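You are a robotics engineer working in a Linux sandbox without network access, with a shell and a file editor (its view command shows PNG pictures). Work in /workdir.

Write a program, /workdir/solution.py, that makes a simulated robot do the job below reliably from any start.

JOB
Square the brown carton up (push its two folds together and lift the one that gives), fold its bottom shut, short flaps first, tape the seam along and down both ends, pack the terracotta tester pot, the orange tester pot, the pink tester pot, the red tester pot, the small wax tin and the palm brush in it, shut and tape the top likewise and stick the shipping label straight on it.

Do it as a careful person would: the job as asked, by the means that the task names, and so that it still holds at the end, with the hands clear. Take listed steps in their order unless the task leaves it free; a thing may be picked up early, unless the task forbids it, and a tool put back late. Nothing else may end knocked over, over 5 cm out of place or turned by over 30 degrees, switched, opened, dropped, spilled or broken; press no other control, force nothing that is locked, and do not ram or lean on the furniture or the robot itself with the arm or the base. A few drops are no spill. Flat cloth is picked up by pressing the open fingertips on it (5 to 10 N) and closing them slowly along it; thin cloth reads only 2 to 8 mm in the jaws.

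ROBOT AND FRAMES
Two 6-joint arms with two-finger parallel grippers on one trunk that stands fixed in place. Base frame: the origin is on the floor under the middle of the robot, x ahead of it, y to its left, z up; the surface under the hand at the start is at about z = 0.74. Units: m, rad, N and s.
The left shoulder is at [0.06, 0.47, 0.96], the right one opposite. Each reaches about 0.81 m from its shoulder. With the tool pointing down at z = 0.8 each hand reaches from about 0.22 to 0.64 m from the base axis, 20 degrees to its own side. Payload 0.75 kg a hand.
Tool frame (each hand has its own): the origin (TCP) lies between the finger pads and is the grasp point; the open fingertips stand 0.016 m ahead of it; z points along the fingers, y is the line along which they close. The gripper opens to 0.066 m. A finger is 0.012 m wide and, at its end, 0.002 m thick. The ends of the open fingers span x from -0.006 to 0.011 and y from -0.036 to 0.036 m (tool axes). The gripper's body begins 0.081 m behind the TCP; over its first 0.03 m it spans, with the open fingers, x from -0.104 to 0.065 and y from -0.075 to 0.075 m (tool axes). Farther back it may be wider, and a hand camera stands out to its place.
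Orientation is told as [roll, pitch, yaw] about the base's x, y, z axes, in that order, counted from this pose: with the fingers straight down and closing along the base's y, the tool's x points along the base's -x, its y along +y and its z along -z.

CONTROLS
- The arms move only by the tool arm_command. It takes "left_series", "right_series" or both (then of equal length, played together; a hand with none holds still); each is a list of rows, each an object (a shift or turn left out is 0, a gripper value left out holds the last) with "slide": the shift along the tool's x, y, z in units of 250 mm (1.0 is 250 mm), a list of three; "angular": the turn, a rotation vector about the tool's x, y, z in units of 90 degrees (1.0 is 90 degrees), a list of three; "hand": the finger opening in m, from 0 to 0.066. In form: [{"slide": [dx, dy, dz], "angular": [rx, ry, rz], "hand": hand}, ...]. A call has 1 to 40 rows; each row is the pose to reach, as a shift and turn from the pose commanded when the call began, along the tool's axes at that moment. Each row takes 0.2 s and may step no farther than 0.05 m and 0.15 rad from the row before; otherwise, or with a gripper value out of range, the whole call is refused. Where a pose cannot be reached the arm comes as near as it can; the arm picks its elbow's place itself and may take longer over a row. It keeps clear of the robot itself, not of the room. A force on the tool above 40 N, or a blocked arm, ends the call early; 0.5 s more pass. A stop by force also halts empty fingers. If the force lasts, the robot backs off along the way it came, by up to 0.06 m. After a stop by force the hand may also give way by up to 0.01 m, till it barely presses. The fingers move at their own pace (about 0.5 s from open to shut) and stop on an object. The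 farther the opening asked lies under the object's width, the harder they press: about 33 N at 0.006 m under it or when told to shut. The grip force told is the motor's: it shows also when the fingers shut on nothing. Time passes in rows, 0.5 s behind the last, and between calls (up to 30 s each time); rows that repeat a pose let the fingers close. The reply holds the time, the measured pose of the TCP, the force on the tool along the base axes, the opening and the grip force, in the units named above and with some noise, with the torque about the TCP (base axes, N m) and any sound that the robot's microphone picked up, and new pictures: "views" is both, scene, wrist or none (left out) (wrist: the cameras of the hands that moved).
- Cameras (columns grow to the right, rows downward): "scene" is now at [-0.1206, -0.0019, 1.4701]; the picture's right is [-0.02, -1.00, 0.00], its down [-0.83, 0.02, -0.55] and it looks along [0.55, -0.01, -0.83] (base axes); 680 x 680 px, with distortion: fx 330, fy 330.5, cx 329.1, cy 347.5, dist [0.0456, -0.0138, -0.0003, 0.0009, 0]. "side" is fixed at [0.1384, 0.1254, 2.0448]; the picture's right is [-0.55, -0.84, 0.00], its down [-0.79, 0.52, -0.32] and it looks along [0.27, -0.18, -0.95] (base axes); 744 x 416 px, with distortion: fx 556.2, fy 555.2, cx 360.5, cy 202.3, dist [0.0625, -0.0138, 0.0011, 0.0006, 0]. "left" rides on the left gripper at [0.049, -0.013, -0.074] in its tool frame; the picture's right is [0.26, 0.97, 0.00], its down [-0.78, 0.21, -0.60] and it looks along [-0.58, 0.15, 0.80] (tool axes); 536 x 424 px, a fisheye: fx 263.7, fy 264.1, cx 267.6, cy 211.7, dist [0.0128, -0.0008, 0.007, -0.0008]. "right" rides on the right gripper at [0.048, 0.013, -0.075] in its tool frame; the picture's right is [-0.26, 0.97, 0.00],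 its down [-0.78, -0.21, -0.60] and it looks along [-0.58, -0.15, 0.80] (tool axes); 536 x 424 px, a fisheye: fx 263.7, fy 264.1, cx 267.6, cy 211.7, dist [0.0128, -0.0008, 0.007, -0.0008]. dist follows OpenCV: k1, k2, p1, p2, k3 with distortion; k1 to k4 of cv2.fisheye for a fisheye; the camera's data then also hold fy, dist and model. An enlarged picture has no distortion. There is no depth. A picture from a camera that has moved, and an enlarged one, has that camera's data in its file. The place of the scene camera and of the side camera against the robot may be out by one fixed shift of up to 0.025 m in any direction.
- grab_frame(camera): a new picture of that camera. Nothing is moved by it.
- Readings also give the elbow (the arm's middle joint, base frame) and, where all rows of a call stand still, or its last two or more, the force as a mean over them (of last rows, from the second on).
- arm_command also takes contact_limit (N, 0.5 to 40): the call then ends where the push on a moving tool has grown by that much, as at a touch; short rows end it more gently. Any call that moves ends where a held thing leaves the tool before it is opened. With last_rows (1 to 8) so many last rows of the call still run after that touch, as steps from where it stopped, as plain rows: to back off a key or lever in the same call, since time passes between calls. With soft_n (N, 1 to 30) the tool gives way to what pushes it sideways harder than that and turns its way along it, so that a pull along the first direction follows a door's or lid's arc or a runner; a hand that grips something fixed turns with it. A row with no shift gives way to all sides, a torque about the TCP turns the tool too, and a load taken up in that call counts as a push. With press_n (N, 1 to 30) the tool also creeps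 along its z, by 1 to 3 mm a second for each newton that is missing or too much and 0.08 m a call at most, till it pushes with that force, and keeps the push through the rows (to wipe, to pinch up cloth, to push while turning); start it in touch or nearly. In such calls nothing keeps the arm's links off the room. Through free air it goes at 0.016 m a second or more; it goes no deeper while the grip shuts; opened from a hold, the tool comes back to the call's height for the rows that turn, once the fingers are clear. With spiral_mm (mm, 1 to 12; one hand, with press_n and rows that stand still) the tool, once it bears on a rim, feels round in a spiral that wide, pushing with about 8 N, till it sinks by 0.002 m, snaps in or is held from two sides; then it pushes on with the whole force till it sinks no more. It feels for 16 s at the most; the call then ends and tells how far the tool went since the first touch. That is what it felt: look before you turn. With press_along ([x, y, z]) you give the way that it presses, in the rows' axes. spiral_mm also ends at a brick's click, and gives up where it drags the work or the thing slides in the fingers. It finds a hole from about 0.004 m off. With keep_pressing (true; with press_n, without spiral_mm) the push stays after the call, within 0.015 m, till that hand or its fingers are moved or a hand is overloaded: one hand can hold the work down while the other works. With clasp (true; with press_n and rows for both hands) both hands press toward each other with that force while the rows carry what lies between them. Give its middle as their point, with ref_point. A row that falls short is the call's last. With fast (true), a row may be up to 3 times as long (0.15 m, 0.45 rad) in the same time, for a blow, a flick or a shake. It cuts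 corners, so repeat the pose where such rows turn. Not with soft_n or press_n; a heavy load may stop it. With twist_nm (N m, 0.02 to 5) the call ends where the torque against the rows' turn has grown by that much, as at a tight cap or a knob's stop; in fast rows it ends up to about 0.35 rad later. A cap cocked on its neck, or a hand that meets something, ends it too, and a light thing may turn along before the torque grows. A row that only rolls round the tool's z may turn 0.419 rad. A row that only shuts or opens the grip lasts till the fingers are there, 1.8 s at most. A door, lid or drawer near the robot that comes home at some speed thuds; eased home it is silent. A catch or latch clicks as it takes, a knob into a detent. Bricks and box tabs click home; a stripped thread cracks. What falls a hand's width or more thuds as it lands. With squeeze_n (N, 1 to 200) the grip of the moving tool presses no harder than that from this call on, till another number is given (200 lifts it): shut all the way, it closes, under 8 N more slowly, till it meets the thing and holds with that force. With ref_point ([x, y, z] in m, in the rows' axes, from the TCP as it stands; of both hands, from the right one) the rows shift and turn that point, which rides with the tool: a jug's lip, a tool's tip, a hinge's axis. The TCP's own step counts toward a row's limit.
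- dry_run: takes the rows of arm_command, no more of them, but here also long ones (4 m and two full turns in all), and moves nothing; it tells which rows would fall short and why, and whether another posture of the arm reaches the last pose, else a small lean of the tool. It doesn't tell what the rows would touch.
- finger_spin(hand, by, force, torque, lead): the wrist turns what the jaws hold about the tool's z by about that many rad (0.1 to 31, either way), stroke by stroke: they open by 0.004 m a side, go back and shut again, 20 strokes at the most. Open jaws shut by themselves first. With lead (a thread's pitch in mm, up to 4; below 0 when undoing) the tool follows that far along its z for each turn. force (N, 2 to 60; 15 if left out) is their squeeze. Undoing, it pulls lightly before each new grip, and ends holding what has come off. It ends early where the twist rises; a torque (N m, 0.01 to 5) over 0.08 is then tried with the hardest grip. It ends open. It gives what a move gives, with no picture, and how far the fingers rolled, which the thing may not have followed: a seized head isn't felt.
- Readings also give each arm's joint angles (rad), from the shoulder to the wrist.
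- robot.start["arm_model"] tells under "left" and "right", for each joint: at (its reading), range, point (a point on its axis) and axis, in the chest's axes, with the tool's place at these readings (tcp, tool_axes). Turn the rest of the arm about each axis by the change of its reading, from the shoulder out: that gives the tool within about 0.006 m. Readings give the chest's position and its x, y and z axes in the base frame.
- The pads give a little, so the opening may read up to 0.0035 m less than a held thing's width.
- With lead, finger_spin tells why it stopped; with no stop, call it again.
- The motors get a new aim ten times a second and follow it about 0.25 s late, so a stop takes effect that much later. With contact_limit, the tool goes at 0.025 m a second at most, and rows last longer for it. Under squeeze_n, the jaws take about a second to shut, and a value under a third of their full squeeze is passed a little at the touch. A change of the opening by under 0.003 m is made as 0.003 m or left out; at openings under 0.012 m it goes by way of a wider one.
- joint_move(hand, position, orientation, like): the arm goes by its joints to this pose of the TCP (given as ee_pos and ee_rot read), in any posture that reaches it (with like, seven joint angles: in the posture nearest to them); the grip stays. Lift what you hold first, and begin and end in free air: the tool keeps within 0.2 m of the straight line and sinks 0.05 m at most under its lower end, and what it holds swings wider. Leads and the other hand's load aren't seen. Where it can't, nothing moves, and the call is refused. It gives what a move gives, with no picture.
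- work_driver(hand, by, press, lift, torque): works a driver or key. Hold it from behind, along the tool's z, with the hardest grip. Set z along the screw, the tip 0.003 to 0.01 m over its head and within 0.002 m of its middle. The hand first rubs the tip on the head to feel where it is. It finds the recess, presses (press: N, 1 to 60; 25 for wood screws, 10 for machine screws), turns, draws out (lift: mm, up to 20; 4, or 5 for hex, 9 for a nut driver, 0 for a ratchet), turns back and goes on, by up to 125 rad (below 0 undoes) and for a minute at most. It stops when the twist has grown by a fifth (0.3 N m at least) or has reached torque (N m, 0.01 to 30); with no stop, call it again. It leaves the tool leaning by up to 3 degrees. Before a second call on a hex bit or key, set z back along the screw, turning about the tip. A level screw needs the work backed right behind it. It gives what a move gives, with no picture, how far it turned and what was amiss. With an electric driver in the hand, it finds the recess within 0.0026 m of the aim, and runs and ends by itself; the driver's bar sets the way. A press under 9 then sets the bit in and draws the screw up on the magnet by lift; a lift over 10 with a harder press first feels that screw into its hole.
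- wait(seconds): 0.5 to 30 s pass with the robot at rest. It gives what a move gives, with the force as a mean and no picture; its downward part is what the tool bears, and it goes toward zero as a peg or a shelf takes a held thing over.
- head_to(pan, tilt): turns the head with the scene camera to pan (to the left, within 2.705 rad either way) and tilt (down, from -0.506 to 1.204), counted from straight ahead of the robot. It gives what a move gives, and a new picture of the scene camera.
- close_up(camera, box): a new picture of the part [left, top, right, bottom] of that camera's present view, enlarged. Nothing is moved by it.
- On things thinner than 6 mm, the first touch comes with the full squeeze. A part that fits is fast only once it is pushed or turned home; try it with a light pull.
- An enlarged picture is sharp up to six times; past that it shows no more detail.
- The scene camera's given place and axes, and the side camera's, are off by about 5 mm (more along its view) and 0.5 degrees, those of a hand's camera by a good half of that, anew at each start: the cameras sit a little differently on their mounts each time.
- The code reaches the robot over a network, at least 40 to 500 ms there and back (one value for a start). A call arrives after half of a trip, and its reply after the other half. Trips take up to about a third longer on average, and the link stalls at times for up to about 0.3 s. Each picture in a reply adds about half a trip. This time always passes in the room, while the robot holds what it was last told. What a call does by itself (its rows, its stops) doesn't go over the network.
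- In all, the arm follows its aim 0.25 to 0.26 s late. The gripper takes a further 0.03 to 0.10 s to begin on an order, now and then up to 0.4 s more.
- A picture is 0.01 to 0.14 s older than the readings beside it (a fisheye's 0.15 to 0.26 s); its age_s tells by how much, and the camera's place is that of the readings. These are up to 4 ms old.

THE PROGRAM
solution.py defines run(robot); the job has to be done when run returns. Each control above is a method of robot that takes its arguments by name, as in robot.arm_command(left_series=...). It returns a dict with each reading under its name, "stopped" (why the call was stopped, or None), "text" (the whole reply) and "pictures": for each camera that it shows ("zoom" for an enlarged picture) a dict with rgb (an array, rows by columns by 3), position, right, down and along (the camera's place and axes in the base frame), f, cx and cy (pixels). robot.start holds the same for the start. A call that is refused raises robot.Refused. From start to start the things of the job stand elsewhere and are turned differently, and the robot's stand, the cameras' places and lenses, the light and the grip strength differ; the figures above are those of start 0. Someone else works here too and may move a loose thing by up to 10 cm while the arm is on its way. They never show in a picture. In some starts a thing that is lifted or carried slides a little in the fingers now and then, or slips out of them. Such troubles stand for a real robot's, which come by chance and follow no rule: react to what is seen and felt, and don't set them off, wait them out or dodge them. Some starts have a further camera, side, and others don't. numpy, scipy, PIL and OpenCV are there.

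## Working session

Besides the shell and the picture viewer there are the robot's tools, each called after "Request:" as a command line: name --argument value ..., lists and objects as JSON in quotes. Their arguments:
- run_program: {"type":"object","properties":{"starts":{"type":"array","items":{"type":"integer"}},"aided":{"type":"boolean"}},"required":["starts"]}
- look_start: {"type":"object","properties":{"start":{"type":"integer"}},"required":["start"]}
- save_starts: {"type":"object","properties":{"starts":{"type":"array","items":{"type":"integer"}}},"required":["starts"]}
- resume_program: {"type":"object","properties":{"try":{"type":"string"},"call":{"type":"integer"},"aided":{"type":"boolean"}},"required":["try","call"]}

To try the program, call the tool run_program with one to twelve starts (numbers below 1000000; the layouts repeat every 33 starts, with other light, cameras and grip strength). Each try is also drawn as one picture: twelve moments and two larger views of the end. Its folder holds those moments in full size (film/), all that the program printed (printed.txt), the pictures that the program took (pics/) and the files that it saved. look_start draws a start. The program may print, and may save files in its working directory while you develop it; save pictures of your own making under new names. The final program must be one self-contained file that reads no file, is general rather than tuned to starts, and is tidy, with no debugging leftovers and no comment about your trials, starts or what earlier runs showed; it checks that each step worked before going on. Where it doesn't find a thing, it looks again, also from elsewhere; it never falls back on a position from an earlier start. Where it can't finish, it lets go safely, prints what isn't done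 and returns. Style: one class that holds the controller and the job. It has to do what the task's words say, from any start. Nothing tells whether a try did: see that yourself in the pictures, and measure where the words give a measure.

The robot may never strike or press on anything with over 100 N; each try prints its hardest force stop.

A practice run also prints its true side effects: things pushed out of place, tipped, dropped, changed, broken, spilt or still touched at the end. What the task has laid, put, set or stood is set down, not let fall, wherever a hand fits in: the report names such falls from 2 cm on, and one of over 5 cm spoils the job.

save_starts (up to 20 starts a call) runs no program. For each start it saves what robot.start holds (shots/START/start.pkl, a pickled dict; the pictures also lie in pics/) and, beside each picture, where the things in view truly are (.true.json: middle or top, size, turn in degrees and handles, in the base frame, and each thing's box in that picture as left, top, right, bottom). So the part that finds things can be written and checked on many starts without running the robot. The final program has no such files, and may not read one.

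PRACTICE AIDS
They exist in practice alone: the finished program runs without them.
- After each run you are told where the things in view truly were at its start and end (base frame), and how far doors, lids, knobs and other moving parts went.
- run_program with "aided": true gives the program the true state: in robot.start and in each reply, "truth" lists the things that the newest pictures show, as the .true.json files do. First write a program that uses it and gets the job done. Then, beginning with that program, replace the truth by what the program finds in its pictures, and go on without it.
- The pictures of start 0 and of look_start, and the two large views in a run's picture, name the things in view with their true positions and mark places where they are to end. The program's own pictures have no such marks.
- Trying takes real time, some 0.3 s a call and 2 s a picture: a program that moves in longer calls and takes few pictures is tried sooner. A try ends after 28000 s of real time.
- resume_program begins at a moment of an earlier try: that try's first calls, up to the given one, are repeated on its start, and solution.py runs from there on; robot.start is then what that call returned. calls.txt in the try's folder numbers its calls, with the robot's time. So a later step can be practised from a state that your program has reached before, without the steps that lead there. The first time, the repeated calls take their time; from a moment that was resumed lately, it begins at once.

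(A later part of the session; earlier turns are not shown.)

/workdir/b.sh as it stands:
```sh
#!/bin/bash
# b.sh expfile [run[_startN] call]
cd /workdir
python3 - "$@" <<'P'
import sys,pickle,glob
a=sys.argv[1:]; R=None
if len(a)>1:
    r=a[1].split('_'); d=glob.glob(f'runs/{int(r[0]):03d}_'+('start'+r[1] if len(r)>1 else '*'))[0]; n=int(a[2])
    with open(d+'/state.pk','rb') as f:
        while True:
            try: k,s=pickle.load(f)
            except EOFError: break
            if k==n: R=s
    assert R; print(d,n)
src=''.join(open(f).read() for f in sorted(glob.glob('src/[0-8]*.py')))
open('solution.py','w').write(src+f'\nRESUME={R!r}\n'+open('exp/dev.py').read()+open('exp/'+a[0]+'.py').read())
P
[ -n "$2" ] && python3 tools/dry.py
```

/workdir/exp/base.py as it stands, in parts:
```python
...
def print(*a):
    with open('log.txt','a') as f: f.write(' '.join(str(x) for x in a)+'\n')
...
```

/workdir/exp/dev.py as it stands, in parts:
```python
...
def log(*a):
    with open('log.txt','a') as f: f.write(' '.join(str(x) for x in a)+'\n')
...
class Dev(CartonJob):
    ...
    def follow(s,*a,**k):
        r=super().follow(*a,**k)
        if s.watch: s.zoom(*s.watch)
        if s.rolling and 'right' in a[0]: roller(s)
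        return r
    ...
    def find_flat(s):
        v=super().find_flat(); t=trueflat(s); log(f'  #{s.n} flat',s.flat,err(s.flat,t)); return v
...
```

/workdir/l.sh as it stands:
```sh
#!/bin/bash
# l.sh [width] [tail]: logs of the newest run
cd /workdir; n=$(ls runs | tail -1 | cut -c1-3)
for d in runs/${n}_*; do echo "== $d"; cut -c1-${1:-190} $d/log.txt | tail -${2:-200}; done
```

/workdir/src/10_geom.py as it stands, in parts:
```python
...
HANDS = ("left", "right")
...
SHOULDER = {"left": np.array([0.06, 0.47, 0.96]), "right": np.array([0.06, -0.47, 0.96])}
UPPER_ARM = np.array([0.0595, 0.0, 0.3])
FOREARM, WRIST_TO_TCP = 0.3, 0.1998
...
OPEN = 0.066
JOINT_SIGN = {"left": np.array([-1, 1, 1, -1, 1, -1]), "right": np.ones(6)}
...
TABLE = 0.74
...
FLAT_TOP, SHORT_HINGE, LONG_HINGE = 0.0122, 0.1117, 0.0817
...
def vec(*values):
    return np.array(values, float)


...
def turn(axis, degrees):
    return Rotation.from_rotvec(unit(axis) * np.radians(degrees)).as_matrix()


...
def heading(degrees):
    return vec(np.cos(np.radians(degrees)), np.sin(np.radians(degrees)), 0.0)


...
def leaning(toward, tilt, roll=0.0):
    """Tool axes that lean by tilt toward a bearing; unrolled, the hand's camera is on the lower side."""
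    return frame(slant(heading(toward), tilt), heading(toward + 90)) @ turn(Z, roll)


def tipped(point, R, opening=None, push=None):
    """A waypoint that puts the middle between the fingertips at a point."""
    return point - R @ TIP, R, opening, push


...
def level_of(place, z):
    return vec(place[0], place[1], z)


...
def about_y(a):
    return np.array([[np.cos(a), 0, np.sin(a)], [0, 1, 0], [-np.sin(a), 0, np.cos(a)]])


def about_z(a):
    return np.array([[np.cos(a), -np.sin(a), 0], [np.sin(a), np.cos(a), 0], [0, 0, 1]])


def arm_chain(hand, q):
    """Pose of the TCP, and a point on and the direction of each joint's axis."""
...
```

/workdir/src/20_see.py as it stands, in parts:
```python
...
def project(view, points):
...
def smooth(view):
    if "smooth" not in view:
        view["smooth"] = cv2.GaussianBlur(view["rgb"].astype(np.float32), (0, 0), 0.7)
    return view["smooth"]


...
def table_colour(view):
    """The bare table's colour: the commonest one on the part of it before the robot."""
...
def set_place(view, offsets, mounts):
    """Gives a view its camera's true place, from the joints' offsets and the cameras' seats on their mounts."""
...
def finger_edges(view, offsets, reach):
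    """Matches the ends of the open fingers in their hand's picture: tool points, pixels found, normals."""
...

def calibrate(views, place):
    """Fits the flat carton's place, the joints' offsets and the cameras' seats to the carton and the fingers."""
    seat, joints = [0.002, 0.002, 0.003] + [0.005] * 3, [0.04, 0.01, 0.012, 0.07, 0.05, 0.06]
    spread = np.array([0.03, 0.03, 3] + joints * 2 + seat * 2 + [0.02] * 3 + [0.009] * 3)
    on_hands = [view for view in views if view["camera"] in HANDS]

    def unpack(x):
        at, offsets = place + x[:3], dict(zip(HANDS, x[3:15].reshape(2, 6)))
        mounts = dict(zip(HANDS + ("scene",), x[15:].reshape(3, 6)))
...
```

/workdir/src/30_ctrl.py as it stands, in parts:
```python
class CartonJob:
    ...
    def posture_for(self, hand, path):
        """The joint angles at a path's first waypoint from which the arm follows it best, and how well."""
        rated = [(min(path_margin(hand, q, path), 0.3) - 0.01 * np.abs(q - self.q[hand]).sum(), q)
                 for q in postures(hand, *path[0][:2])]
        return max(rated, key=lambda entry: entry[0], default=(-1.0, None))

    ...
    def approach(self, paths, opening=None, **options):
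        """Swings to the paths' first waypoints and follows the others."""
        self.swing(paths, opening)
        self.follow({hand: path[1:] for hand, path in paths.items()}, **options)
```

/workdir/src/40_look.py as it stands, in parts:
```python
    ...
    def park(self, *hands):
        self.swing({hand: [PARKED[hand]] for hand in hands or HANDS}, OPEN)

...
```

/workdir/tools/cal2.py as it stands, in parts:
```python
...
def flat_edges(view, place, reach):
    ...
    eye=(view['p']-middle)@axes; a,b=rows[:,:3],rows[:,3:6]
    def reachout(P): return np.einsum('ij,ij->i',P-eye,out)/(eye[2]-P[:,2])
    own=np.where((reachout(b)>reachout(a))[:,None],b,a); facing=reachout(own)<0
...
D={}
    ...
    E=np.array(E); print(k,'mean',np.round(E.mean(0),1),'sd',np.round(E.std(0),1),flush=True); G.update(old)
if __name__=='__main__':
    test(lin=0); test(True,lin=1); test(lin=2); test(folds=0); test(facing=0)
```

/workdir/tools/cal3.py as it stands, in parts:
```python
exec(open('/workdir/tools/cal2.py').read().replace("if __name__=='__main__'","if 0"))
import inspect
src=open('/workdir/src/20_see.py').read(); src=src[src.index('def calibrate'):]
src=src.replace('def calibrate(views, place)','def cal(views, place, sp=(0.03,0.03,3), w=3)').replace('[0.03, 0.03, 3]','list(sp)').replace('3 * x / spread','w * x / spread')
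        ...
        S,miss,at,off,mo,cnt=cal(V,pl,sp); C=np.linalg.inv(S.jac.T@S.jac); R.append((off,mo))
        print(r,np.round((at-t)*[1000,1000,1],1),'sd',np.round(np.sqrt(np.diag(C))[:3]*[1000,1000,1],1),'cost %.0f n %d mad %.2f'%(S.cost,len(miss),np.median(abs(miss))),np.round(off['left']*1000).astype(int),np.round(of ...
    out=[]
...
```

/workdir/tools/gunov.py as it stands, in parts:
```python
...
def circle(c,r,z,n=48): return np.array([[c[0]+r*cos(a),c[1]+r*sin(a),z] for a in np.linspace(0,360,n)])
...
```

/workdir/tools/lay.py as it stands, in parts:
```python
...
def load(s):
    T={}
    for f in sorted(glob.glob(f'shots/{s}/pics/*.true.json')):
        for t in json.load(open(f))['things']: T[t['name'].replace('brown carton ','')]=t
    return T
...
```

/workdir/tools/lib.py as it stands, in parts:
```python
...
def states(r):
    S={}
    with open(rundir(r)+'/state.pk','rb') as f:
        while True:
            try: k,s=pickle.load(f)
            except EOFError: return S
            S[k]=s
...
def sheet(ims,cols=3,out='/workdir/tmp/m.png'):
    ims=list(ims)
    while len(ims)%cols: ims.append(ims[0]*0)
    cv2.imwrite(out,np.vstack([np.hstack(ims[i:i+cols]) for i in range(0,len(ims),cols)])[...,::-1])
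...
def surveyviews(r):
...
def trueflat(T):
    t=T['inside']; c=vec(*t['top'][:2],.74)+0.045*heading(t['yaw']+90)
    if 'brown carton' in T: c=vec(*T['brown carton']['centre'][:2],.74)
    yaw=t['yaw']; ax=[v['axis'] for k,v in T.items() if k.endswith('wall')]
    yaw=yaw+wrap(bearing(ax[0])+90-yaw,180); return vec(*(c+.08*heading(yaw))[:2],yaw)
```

```bash
cd /workdir && python3 - <<'E'
import pickle,numpy as np
for s in (1,2,4,8,12,22):
    st=pickle.load(open(f'shots/{s}/start.pkl','rb')); m=st['arm_model']['right']
    print(s,st['chest position'],st['chest axes'][0], [np.round(j['point'],4).tolist() for j in (m['joints'] if 'joints' in m else m)[:2]])
E
cat > tools/cal4.py <<'E'
exec(open('/workdir/tools/cal2.py').read().replace("if __name__=='__main__'","if 0"))
src=open('/workdir/src/20_see.py').read(); src=src[src.index('def calibrate'):]
def levers(hand,q):
    p,R,points,axes=arm_chain(hand,q); lev=lambda P:np.einsum("ij,ij->i", np.cross(P - points, -Z), axes)
    tool,wrist,elbow=lev(p),lev(points[3]),lev(points[2]); return vec(0,tool[1]+(wrist[1]+elbow[1])/2,tool[2]+wrist[2]/2,tool[3],tool[4],0)
def cal(views, place, flex, fixed=False):
    seat, joints = [0.002, 0.002, 0.003] + [0.005] * 3, [0.04, 0.01, 0.012, 0.07, 0.05, 0.06]
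    spread = np.array(([1e-5,1e-5,.3] if fixed else [0.03, 0.03, 3]) + joints * 2 + seat * 2 + [0.02] * 3 + [0.009] * 3+list(flex))
    on_hands = [view for view in views if view["camera"] in HANDS]
    for v in on_hands: v['lev']=levers(v['camera'],v['q'])
    def unpack(x):
        at, offsets = place + x[:3], dict(zip(HANDS, x[3:15].reshape(2, 6)))
        mounts = dict(zip(HANDS + ("scene",), x[15:33].reshape(3, 6)))
        for view in views:
            view['off']={h:offsets[h]+view.get('lev',0)*np.r_[0,x[33:37],0] for h in HANDS}; set_place(view, view['off'], mounts)
        return at, offsets, mounts
    def misses(x):
        at, offsets, _ = unpack(x)
        frames = [(vec(at[0], at[1], TABLE), turn(Z, at[2]))] * len(views)
        frames += [arm_chain(view["camera"], view["q"] + view['off'][view["camera"]])[:2] for view in on_hands]
        return [np.einsum("ij,ij->i", project(view, p + own @ R.T) - found, normals) for view, (p, R), (own, found, normals) in zip(views + on_hands, frames, matches)]
    def cost(x):
        miss = np.concatenate(misses(x)) / tolerance
        return np.r_[np.sign(miss) * tolerance * np.sqrt(np.log1p(miss ** 2)), 3 * x / spread]
    x = np.zeros(len(spread))
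    for reach in (50, 35, 18, 8, 4):
        at, offsets, _ = unpack(x)
        matches = [flat_edges(view, at, reach) for view in views]+[finger_edges(view, view['off'], min(reach, 14)) for view in on_hands]
        tolerance = reach / (2 if reach > 20 else 4)
        S= least_squares(cost, x, x_scale=spread, max_nfev=12); x=S.x
    return S,*unpack(x)
for r,(V,T,guess,last) in D.items():
    t=trueflat(T)
    for fixed in (False,True):
        S,at,off,mo=cal(V,t if fixed else guess,[.05,.05,.1,.1],fixed)
        print(r,np.round((at-t)*[1000,1000,1],1),'cost %.0f'%S.cost,np.round(off['left']*1000).astype(int),np.round(off['right']*1000).astype(int),'flex',np.round(S.x[33:]*1000))
E
python3 tools/cal4.py
```

```text
79_1 [ 3.3 -0.2  0.3] cost 304 [ 14  -2   4 -37   1  12] [  8   0   7 -16 -28  66] flex [-0. -9. -5. -3.]
79_1 [0.  0.  0.2] cost 355 [ 11 -12  10 -37   1  10] [ 11  -7  13 -16 -27  70] flex [  5. -10.  22.   5.]
79_2 [11.6  2.7  0.3] cost 250 [  6  -3  -8  -1 -31 -49] [ 21   2  -7 -36 -60 -13] flex [ 8. -5.  1. 10.]
79_2 [0. 0. 0.] cost 536 [ -7 -16   7  -1 -29 -55] [ 26  -9  11 -35 -51  -8] flex [ 11. -14.  99.  45.]
79_4 [-2.  -2.7 -0.4] cost 267 [-9  3 -9  7 -4 15] [-14  -7   9  25   7  17] flex [  4.  -2. -13. -11.]
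79_4 [-0. -0.  0.] cost 309 [-6  4 -7  8 -5 11] [-10  -3   2  24   6  15] flex [  1.   2. -24. -16.]
79_8 [-1.1  4.5  0.1] cost 315 [-12   2   5  47  10  39] [-5  3 -5 36  9  2] flex [ 0. -2. -1.  4.]
79_8 [ 0.   0.  -0.1] cost 393 [-14  10  -5  47  10  43] [-15   1   1  37   9  -5] flex [ 1. -8. -7. 12.]
78_12 [2.6 2.9 0.6] cost 261 [ 17  -1   2 -24  25  -8] [  1   1   3  19 -26  35] flex [  3. -13. -11. -10.]
78_12 [0.  0.  0.3] cost 353 [ 13  -9  -5 -24  26  -8] [ -2  -7   8  19 -26  36] flex [13. -9.  8. -2.]Traceback (most recent call last):
  File "<stdin>", line 4, in <module>
KeyError: slice(None, 2, None)
```

```bash
cd /workdir && python3 - <<'E'
exec(open('/workdir/tools/lib.py').read())
for s in (1,2,4,8,12,22):
    st=pickle.load(open(f'shots/{s}/start.pkl','rb'))
    print(s,st['chest position'],st['chest axes'][0],[np.round((arm_chain(h,np.delete(st[h+'_joint angles'],2)*JOINT_SIGN[h])[0]-st[h+'_ee_pos'])*1000,1) for h in HANDS], [(round(p['f'],1),) for c,p in st['pictures'].items()])
V=surveyviews('79_2'); st=pickle.loads(states('79_2')[60]); ims=[]
for v in V[1:]:
    set_place(v,st['offsets'],st['mounts']); im=v['rgb'].copy(); own,found,n=flat_edges(v,st['flat'],4)
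    for u in found: cv2.circle(im,tuple(np.int32(u).tolist()),2,(0,255,0),-1)
    ims.append(cv2.resize(im,(375,297)))
sheet(ims,4)
E
```

```text
1 [-0.0, 0.0001, 0.96] [1.0, 0.0, 0.0] [array([-0. , -0.5,  0.2]), array([-0.2, -0.4,  0.1])] [(324.5,), (263.7,), (263.7,), (452.6,)]
2 [-0.0001, -0.0, 0.9599] [1.0, 0.0, 0.0] [array([-0.1,  0.5,  0.3]), array([0.2, 0.1, 0.3])] [(349.2,), (263.7,), (263.7,), (516.9,)]
4 [0.0, -0.0001, 0.9599] [1.0, 0.0004, 0.0] [array([-0. , -0.1,  0.1]), array([ 0.1, -0.4, -0.5])] [(271.8,), (263.7,), (263.7,), (542.3,)]
8 [0.0001, -0.0, 0.96] [1.0, 0.0, 0.0] [array([0.1, 0.1, 0.3]), array([-0.4,  0.1, -0.4])] [(305.8,), (263.7,), (263.7,), (491.5,)]
12 [-0.0, 0.0001, 0.96] [1.0, 0.0, 0.0] [array([-0. ,  0.1,  0.3]), array([-0.3,  0.1,  0. ])] [(334.4,), (263.7,), (263.7,), (562.6,)]
22 [0.0001, 0.0001, 0.9601] [1.0, 0.0, 0.0] [array([-0.3,  0.1,  0.2]), array([ 0.4, -0.4, -0.1])] [(291.6,), (263.7,), (263.7,), (359.5,)]
```

View /workdir/tmp/m.png

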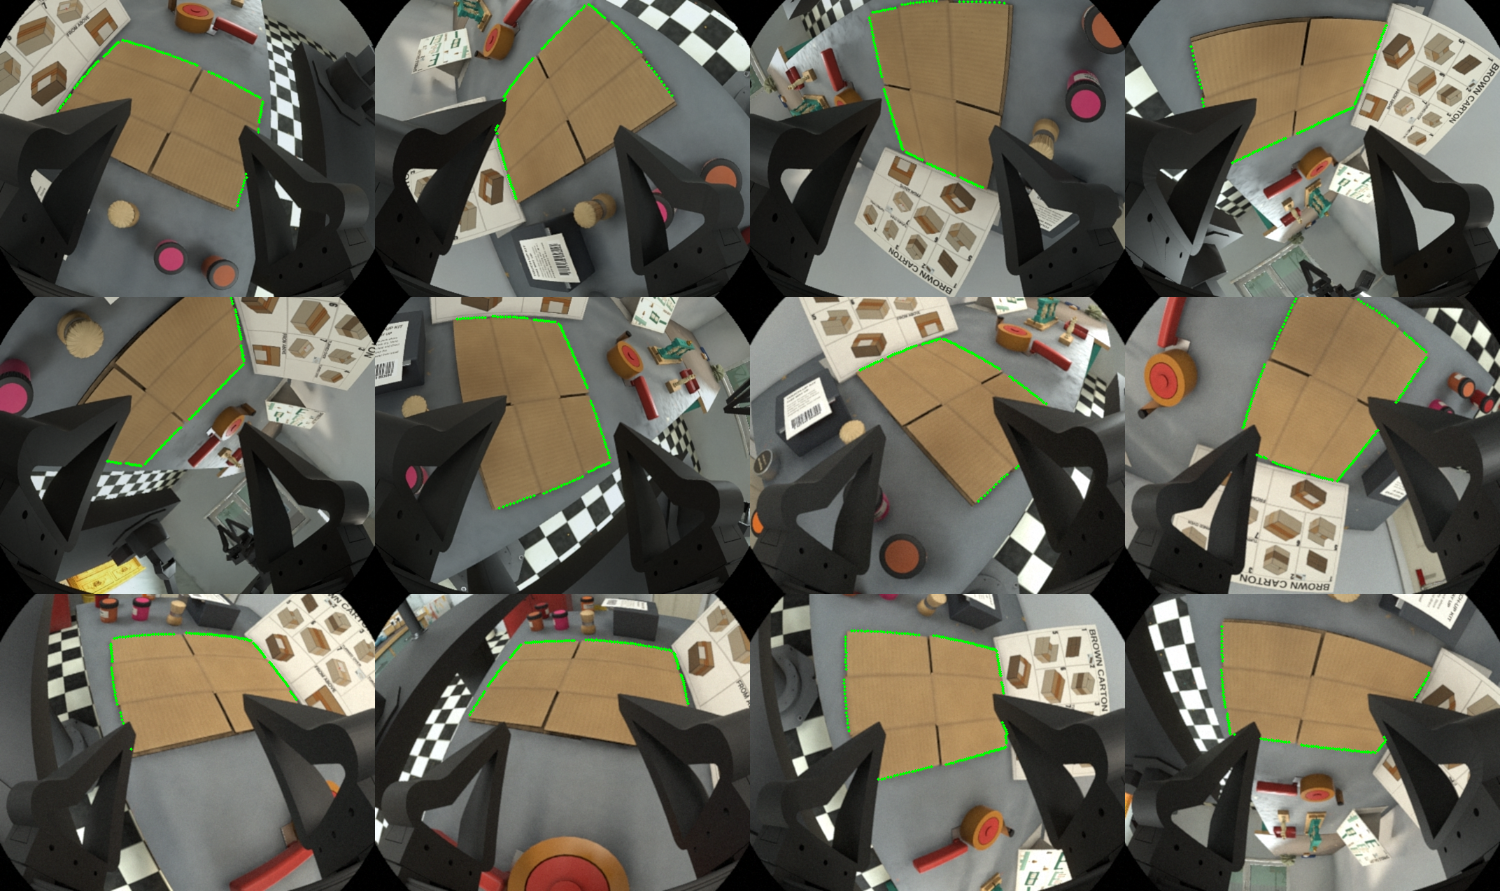

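```bash
cd /workdir && cat > tools/cal5.py <<'E'
exec(open('/workdir/tools/cal2.py').read().replace("if __name__=='__main__'","if 0"))
def chain2(hand,q,e):
    B=Rotation.from_rotvec([e[3],e[4],0]).as_matrix(); upper=B@about_z(q[0])@about_y(q[1]); fore=upper@about_y(q[2])
    R=fore@about_z(q[3])@about_y(q[4])@about_z(q[5])
    return SHOULDER[hand]+e[:3]+upper@(UPPER_ARM*(1+e[5]/.3))+(FOREARM+e[6])*fore[:,2]+(WRIST_TO_TCP+e[7])*R[:,2],R
def cal(views, place, ext, fixed=False):
    seat, joints = [0.002, 0.002, 0.003] + [0.005] * 3, [0.04, 0.01, 0.012, 0.07, 0.05, 0.06]
    spread = np.array(([1e-5,1e-5,.1] if fixed else [0.03, 0.03, 3]) + joints * 2 + seat * 2 + [0.02] * 3 + [0.009] * 3+list(ext)*2)+1e-7
    on_hands = [view for view in views if view["camera"] in HANDS]
    def unpack(x):
        at, offsets = place + x[:3], dict(zip(HANDS, x[3:15].reshape(2, 6))); E=dict(zip(HANDS,x[33:].reshape(2,8)))
        mounts = dict(zip(HANDS + ("scene",), x[15:33].reshape(3, 6))); F=[]
        for view in views:
            set_place(view, offsets, mounts)
            if view['camera'] in HANDS:
                h=view['camera']; p,R=arm_chain(h,view['q']+offsets[h])[:2]; F.append((p,R))
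        return at, offsets, mounts,E,F
    def true(view,offsets,E):
        if view['camera'] not in HANDS: return view
        h=view['camera']; p,R=arm_chain(h,view['q']+offsets[h])[:2]; p2,R2=chain2(h,view['q']+offsets[h],E[h])
        return dict(view,p=p2+R2@R.T@(view['p']-p),R=R2@R.T@view['R'])
    def misses(x):
        at, offsets, _,E,F = unpack(x)
        frames = [(vec(at[0], at[1], TABLE), turn(Z, at[2]))] * len(views)+F
        return [np.einsum("ij,ij->i", project(view, p + own @ R.T) - found, normals) for view, (p, R), (own, found, normals) in zip([true(v,offsets,E) for v in views] + on_hands, frames, matches)]
    def cost(x):
        miss = np.concatenate(misses(x)) / tolerance
        return np.r_[np.sign(miss) * tolerance * np.sqrt(np.log1p(miss ** 2)), 3 * x / spread]
    x = np.zeros(len(spread))
    for reach in (50, 35, 18, 8, 4):
        at, offsets, _,E,F = unpack(x)
        matches = [flat_edges(true(view,offsets,E), at, reach) for view in views]+[finger_edges(view, offsets, min(reach, 14)) for view in on_hands]
        tolerance = reach / (2 if reach > 20 else 4)
        S= least_squares(cost, x, x_scale=spread, max_nfev=12); x=S.x
    return S,*unpack(x)
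for r,(V,T,guess,last) in D.items():
    t=trueflat(T)
    for v in V: smooth(v); v['tab']=table_colour(v)
    for ext in ([.01]*3+[0]*5,[0]*3+[.02]*2+[0]*3,[0]*5+[.01]*3,[.01]*3+[.02]*2+[.01]*3):
        S,at,off,mo,E,F=cal(V,t,ext,True)
        print(r,'cost %.0f'%S.cost,*[np.round(E[h]*1000).astype(int) for h in HANDS],flush=True)
E
python3 tools/cal5.py
```

```text
79_1 cost 294 [ 3  3 -3  0  0  0  0  0] [-3  0  0  0  0  0  0  0]
79_1 cost 343 [ 0  0  0 -7  9  0  0  0] [ 0  0  0 -2  6  0  0  0]
79_1 cost 283 [ 0  0  0  0  0 -4  1  0] [ 0  0  0  0  0 -3 -2 -3]
79_1 cost 264 [ 3 -2 -4 -8  1 -3 -1 -3] [ 2  4 -3  1  1 -5 -5 -6]
79_2 cost 256 [-4  2 -3  0  0  0  0  0] [-14   0  -1   0   0   0   0   0]
79_2 cost 451 [ 0  0  0  8 -9  0  0  0] [  0   0   0 -11  31   0   0   0]
79_2 cost 318 [ 0  0  0  0  0 -2 -1 -1] [  0   0   0   0   0 -11  -6 -11]
79_2 cost 194 [-1 -3 -5  2 -5 -1 -2 -3] [-10   3   0  -4   9  -2  -2  -2]
79_4 cost 281 [-4  0 -2  0  0  0  0  0] [2 2 1 0 0 0 0 0]
79_4 cost 257 [0 0 0 6 0 0 0 0] [  0   0   0   5 -12   0   0   0]
79_4 cost 262 [ 0  0  0  0  0  0 -1  0] [ 0  0  0  0  0  2 -1  5]
79_4 cost 235 [-2 -2 -4  2 -1  1 -2 -1] [ 2  1 -1  5 -9 -1 -1  1]
79_8 cost 300 [ 5 -2  0  0  0  0  0  0] [ 1 -5 -2  0  0  0  0  0]
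79_8 cost 359 [ 0  0  0  0 -9  0  0  0] [ 0  0  0  4 10  0  0  0]
79_8 cost 295 [0 0 0 0 0 2 1 2] [ 0  0  0  0  0 -2  0 -1]
79_8 cost 279 [ 5  0 -1  1 -6  1  0  1] [ 3 -2 -2  3  3 -2  0 -2]
78_12 cost 276 [ 8  2 -1  0  0  0  0  0] [-4  0  2  0  0  0  0  0]
78_12 cost 393 [ 0  0  0 -4  1  0  0  0] [ 0  0  0 -8  4  0  0  0]
78_12 cost 284 [ 0  0  0  0  0 -1  4 -1] [ 0  0  0  0  0 -3 -3 -3]
78_12 cost 247 [ 9  1  0  0 -5 -3  3 -2] [-2  2  0 -3 -3 -3 -3 -3]
```

```bash
cd /workdir
cat > exp/e56.py <<'E'
def script(b):
    for k,(d,F,roll,turnby) in enumerate(((.02,5,0,30),(.02,12,0,-30),(.02,20,0,30),(.03,12,90,-30),(-.08,12,0,30),(.1,12,0,-30),(.045,12,0,30))):
        f=b.flat.copy(); P=level_of(f+d*heading(f[2]),TABLE+FLAT_TOP-.035*max(-.03-d,0))
        def on(a,up=0,push=None,r=roll): return tipped(P+up*Z,leaning(f[2]+r+a,0),OPEN,push)
        r=max((roll,roll+180),key=lambda r:b.posture_for('right',[on(0,r=r),on(turnby,r=r)])[0])
        log('---',d,F,roll,turnby)
        try: b.approach({'right':[on(0,.08,r=r),on(0,.012,r=r)]},OPEN)
        except RuntimeError as e: log(e); continue
        b.quiet=False; b.follow({'right':[on(0,0,-F*Z,r)]},speed=.04); b.follow({'right':[on(turnby,r=r)]},spin=.25); b.quiet=True
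        b.follow({'right':[on(turnby,.01,0,r),on(turnby,.1,0,r)]}); b.park('right'); b.find_flat(); log('   turned %.1f'%(b.flat[2]-f[2]))
E
./b.sh e56 79_4 94 2>&1 | tail -2
```

```text
end #104 t=20 real=0
```

Request:
resume_program --try "079_start4" --call 94 --aided true

```text
start 4: the program ran to its end; ended at 380 s after 63 calls; force stops 0; side effects: none; picture: runs/080_start4/film.png
truly, at the start (base frame, m): terracotta tester pot middle [0.456, 0.105, 0.766], turned -129.0 degrees; brown carton inside top [0.481, -0.133, 0.823], turned -130.0 degrees; orange tester pot middle [0.364, 0.097, 0.766], turned 123.0 degrees; pink tester pot middle [0.471, 0.18, 0.766], turned 92.0 degrees; red tester pot middle [0.384, 0.18, 0.766], turned 179.0 degrees; small wax tin middle [0.573, 0.18, 0.754], turned 83.0 degrees; palm brush middle [0.558, 0.081, 0.771], turned -86.0 degrees; shipping label middle [0.672, 0.127, 0.815], turned -72.0 degrees; brown carton back bottom flap middle [0.343, -0.226, 0.751], turned to 0.0 degrees (shut 90.0, open 0.0); brown carton right bottom flap middle [0.327, -0.252, 0.745], turned to -0.0 degrees (shut 90.0, open 0.0); brown carton front bottom flap middle [0.445, -0.103, 0.742], turned to 0.0 degrees (shut 90.0, open 0.0); brown carton left bottom flap middle [0.467, -0.082, 0.748], turned to 0.0 degrees (shut 90.0, open 0.0); brown carton back wall middle [0.414, -0.285, 0.751], turned to 178.0 degrees (shut 90.0, open 0.0); brown carton left wall middle [0.535, -0.138, 0.748], turned to 2.0 degrees (shut 90.0, open 0.0); brown carton back top flap middle [0.484, -0.343, 0.751], turned to 0.0 degrees (shut 90.0, open 0.0); brown carton front top flap middle [0.586, -0.22, 0.742], turned to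 0.0 degrees (shut 90.0, open 0.0)
truly, at the end (base frame, m): brown carton middle [0.404, -0.122, 0.742], turned -83.0 degrees; terracotta tester pot middle [0.456, 0.105, 0.766], turned -129.0 degrees; brown carton inside top [0.36, -0.128, 0.823], turned -83.0 degrees; orange tester pot middle [0.364, 0.097, 0.766], turned 123.0 degrees; pink tester pot middle [0.471, 0.18, 0.766], turned 92.0 degrees; red tester pot middle [0.384, 0.18, 0.766], turned 179.0 degrees; small wax tin middle [0.573, 0.18, 0.754], turned 83.0 degrees; palm brush middle [0.558, 0.081, 0.771], turned -86.0 degrees; shipping label middle [0.672, 0.127, 0.815], turned -72.0 degrees; brown carton right bottom flap middle [0.342, -0.322, 0.745], turned to 0.0 degrees (shut 90.0, open 0.0); spindle middle [0.415, -0.765, 0.808], turned -90.0 degrees; brown carton back bottom flap middle [0.334, -0.292, 0.751], turned to 0.0 degrees (shut 90.0, open 0.0); red tape gun middle [0.545, -0.519, 0.769], turned 7.0 degrees; brown carton back wall middle [0.425, -0.281, 0.751], turned to 178.0 degrees (shut 90.0, open 0.0); spindle middle [0.415, -0.825, 0.808], turned -90.0 degrees; brown carton back top flap middle [0.515, -0.269, 0.751], turned to 0.0 degrees (shut 90.0, open 0.0)
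truly, parts that move: brown carton back bottom flap turns from 90 (shut) to 0 (open) degrees: 0 at the start, 0 to 0 on the way, 0 at the end; brown carton right bottom flap turns from 90 (shut) to 0 (open) degrees: -0 at the start, -0 to -0 on the way, 0 at the end; brown carton front bottom flap turns from 90 (shut) to 0 (open) degrees: 0 at the start, 0 to 0 on the way, 0 at the end; brown carton left bottom flap turns from 90 (shut) to 0 (open) degrees: 0 at the start, 0 to 0 on the way, 0 at the end; brown carton back wall turns from 90 (shut) to 0 (open) degrees: 178 at the start, 178 to 178 on the way, 178 at the end; brown carton left wall turns from 90 (shut) to 0 (open) degrees: 2 at the start, 2 to 2 on the way, 2 at the end; brown carton back top flap turns from 90 (shut) to 0 (open) degrees: 0 at the start, 0 to 0 on the way, 0 at the end; brown carton front top flap turns from 90 (shut) to 0 (open) degrees: 0 at the start, 0 to 0 on the way, 0 at the end
```

```bash
cd /workdir && ./l.sh 150 | grep -v " flat "
```

```text
== runs/080_start4
--- 0.02 5 0 30
#98 t=231 r tip=[ 0.402 -0.231  0.753] d=[-1 -1  1] dR=[0 0 0] F=[ 2  0 15] o=66.0 g=0
#99 t=234 r tip=[ 0.401 -0.226  0.753] d=[-3  4  1] dR=[0 0 0] F=[4 4 2] o=65.7 g=0
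   turned 3.9
--- 0.02 12 0 -30
#107 t=254 r tip=[ 0.402 -0.235  0.753] d=[-3 -1  1] dR=[0 0 0] F=[-3 -2 22] o=65.0 g=0
#108 t=257 r tip=[ 0.403 -0.237  0.753] d=[-2 -3  1] dR=[-1  0  1] F=[-5 -5 21] o=66.0 g=0
   turned -6.9
--- 0.02 20 0 30
#116 t=276 r tip=[ 0.403 -0.233  0.753] d=[-3 -2  1] dR=[0 0 0] F=[-4 -2 28] o=65.3 g=0
#117 t=280 r tip=[ 0.41  -0.242  0.753] d=[  4 -11   1] dR=[ 0  0 -2] F=[ 2 -4 15] o=65.7 g=0
   turned 2.4
--- 0.03 12 90 -30
#125 t=300 r tip=[ 0.4   -0.231  0.753] d=[-3 -1  1] dR=[0 0 0] F=[-5 -4 21] o=65.3 g=0
#126 t=303 r tip=[ 0.397 -0.225  0.753] d=[-6  4  1] dR=[0 0 1] F=[0 5 7] o=66.0 g=0
   turned -2.1
--- -0.08 12 0 30
#134 t=321 r tip=[ 0.405 -0.123  0.752] d=[-4  1  1] dR=[0 0 1] F=[-1  0 21] o=65.7 g=0
#135 t=324 r tip=[ 0.4   -0.113  0.752] d=[-9 11  2] dR=[1 0 0] F=[4 9 8] o=66.0 g=0
   turned 1.3
--- 0.1 12 0 -30
#143 t=344 r tip=[ 0.413 -0.312  0.75 ] d=[-4 -1 -2] dR=[0 0 0] F=[-1 -1 16] o=65.3 g=0
#144 t=347 r tip=[ 0.41  -0.317  0.75 ] d=[-6 -6 -2] dR=[-1  2  1] F=[-11  -8  18] o=66.0 g=0
   turned 0.8
--- 0.045 12 0 30
#152 t=365 r tip=[ 0.417 -0.255  0.752] d=[-3 -1  0] dR=[0 0 1] F=[-4 -3 20] o=65.3 g=0
#153 t=368 r tip=[ 0.423 -0.259  0.752] d=[ 3 -4  0] dR=[ 0  0 -1] F=[ 2 -2  7] o=66.0 g=0
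   turned 5.1
end #157 t=380 real=113
```

```bash
cd /workdir && f=$(grep -l -- "--- 45 0.04 14" runs/*/log.txt); echo $f; grep -A8 -- "^---" $f | grep -- "^---\|@" | cut -c1-90 | head -24
```

```text
runs/068_start22/log.txt
--- 8 0.04 5
  @188 brown carton [0.326, -0.221, 0.896] y-60.0 t90 | Fb=90 Lb=90 Lt=-0 Lw=89 Rb=90 Rt=0
  @190 brown carton [0.326, -0.223, 0.871] y-59.0 t90 | red tape gun [0.518, -0.418, 0.769
--- 8 0 5
  @193 brown carton [0.325, -0.22, 0.895] y-60.0 t90 | Fb=90 Lb=90 Lt=-0 Lw=89 Rb=90 Rt=0 
  @195 brown carton [0.326, -0.22, 0.871] y-61.0 t90 | Fb=90 Lb=90 Lt=-0 Lw=89 Rb=90 Rt=0 
--- 20 0 5
  @198 brown carton [0.327, -0.223, 0.871] y-59.0 t90 | Bb=90 Lb=90 Lt=-0 Lw=89 Rb=90 Rt=0
  @200 brown carton [0.328, -0.223, 0.871] y-59.0 t90 | Bb=90 Lb=90 Lt=-0 Lw=89 Rb=90 Rt=0
--- 20 0.04 5
  @203 brown carton [0.327, -0.222, 0.871] y-59.0 t90 | Bb=90 Lb=90 Lt=-0 Lw=89 Rb=90 Rt=0
  @205 brown carton [0.328, -0.223, 0.871] y-59.0 t90 | Bb=90 Lb=90 Lt=-0 Lw=89 Rb=90 Rt=0
--- 32 0 5
  @208 brown carton [0.327, -0.222, 0.871] y-58.0 t90 | Bb=90 Lb=90 Lt=-0 Lw=89 Rb=90 Rt=0
  @210 brown carton [0.328, -0.223, 0.871] y-58.0 t90 | Bb=90 Lb=90 Lt=-0 Lw=89 Rb=90 Rt=0
--- 45 0 5
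  @213 brown carton [0.328, -0.223, 0.872] y-58.0 t90 | Bb=90 Lb=90 Lt=-0 Lw=89 Rb=90 Rt=0
  @215 brown carton [0.329, -0.224, 0.871] y-58.0 t90 | Fb=90 Lb=90 Lt=-0 Lw=89 Rb=90 Rt=0
--- 45 0.04 14
  @218 brown carton [0.326, -0.221, 0.871] y-59.0 t90 | Bb=90 Lb=90 Lt=-0 Lw=89 Rb=90 Rt=0
  @220 brown carton [0.329, -0.225, 0.871] y-59.0 t90 | Bb=90 Lb=90 Lt=-0 Lw=89 Rb=90 Rt=0
```

```bash
cd /workdir && ls runs/079_start8/film | tail -5; sed -n 153,175p runs/079_start8/calls.txt | tr '\n' ';'; python3 - <<'E'
import cv2,glob,numpy as np
f=sorted(glob.glob('runs/079_start8/film/*'))[-5:]; ims=[cv2.imread(x) for x in f[:4]]; print([i.shape for i in ims])
ims=[cv2.resize(i,(640,int(640*i.shape[0]/i.shape[1]))) for i in ims]; h=max(i.shape[0] for i in ims); ims=[np.pad(i,((0,h-i.shape[0]),(0,0),(0,0))) for i in ims]
cv2.imwrite('tmp/m.png',np.vstack([np.hstack(ims[:2]),np.hstack(ims[2:])]))
E
```

```text
07_154s.png
08_189s.png
09_233s.png
10_276s.png
11_352s.png
153 276.4 s close_up;154 281.2 s arm_command;155 282.0 s joint_move;156 284.8 s arm_command;157 285.6 s joint_move;158 287.8 s arm_command;159 288.7 s arm_command;160 290.1 s arm_command;161 292.1 s arm_command;162 296.1 s arm_command;163 299.9 s arm_command;164 301.2 s arm_command;165 304.2 s arm_command;166 306.8 s arm_command;167 337.4 s wait;168 341.6 s arm_command;169 346.1 s arm_command;170 346.9 s joint_move;171 350.5 s arm_command;172 351.3 s joint_move;173 351.4 s close_up;174 351.7 s close_up;[(400, 640, 3), (400, 640, 3), (400, 640, 3), (400, 640, 3)]
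```

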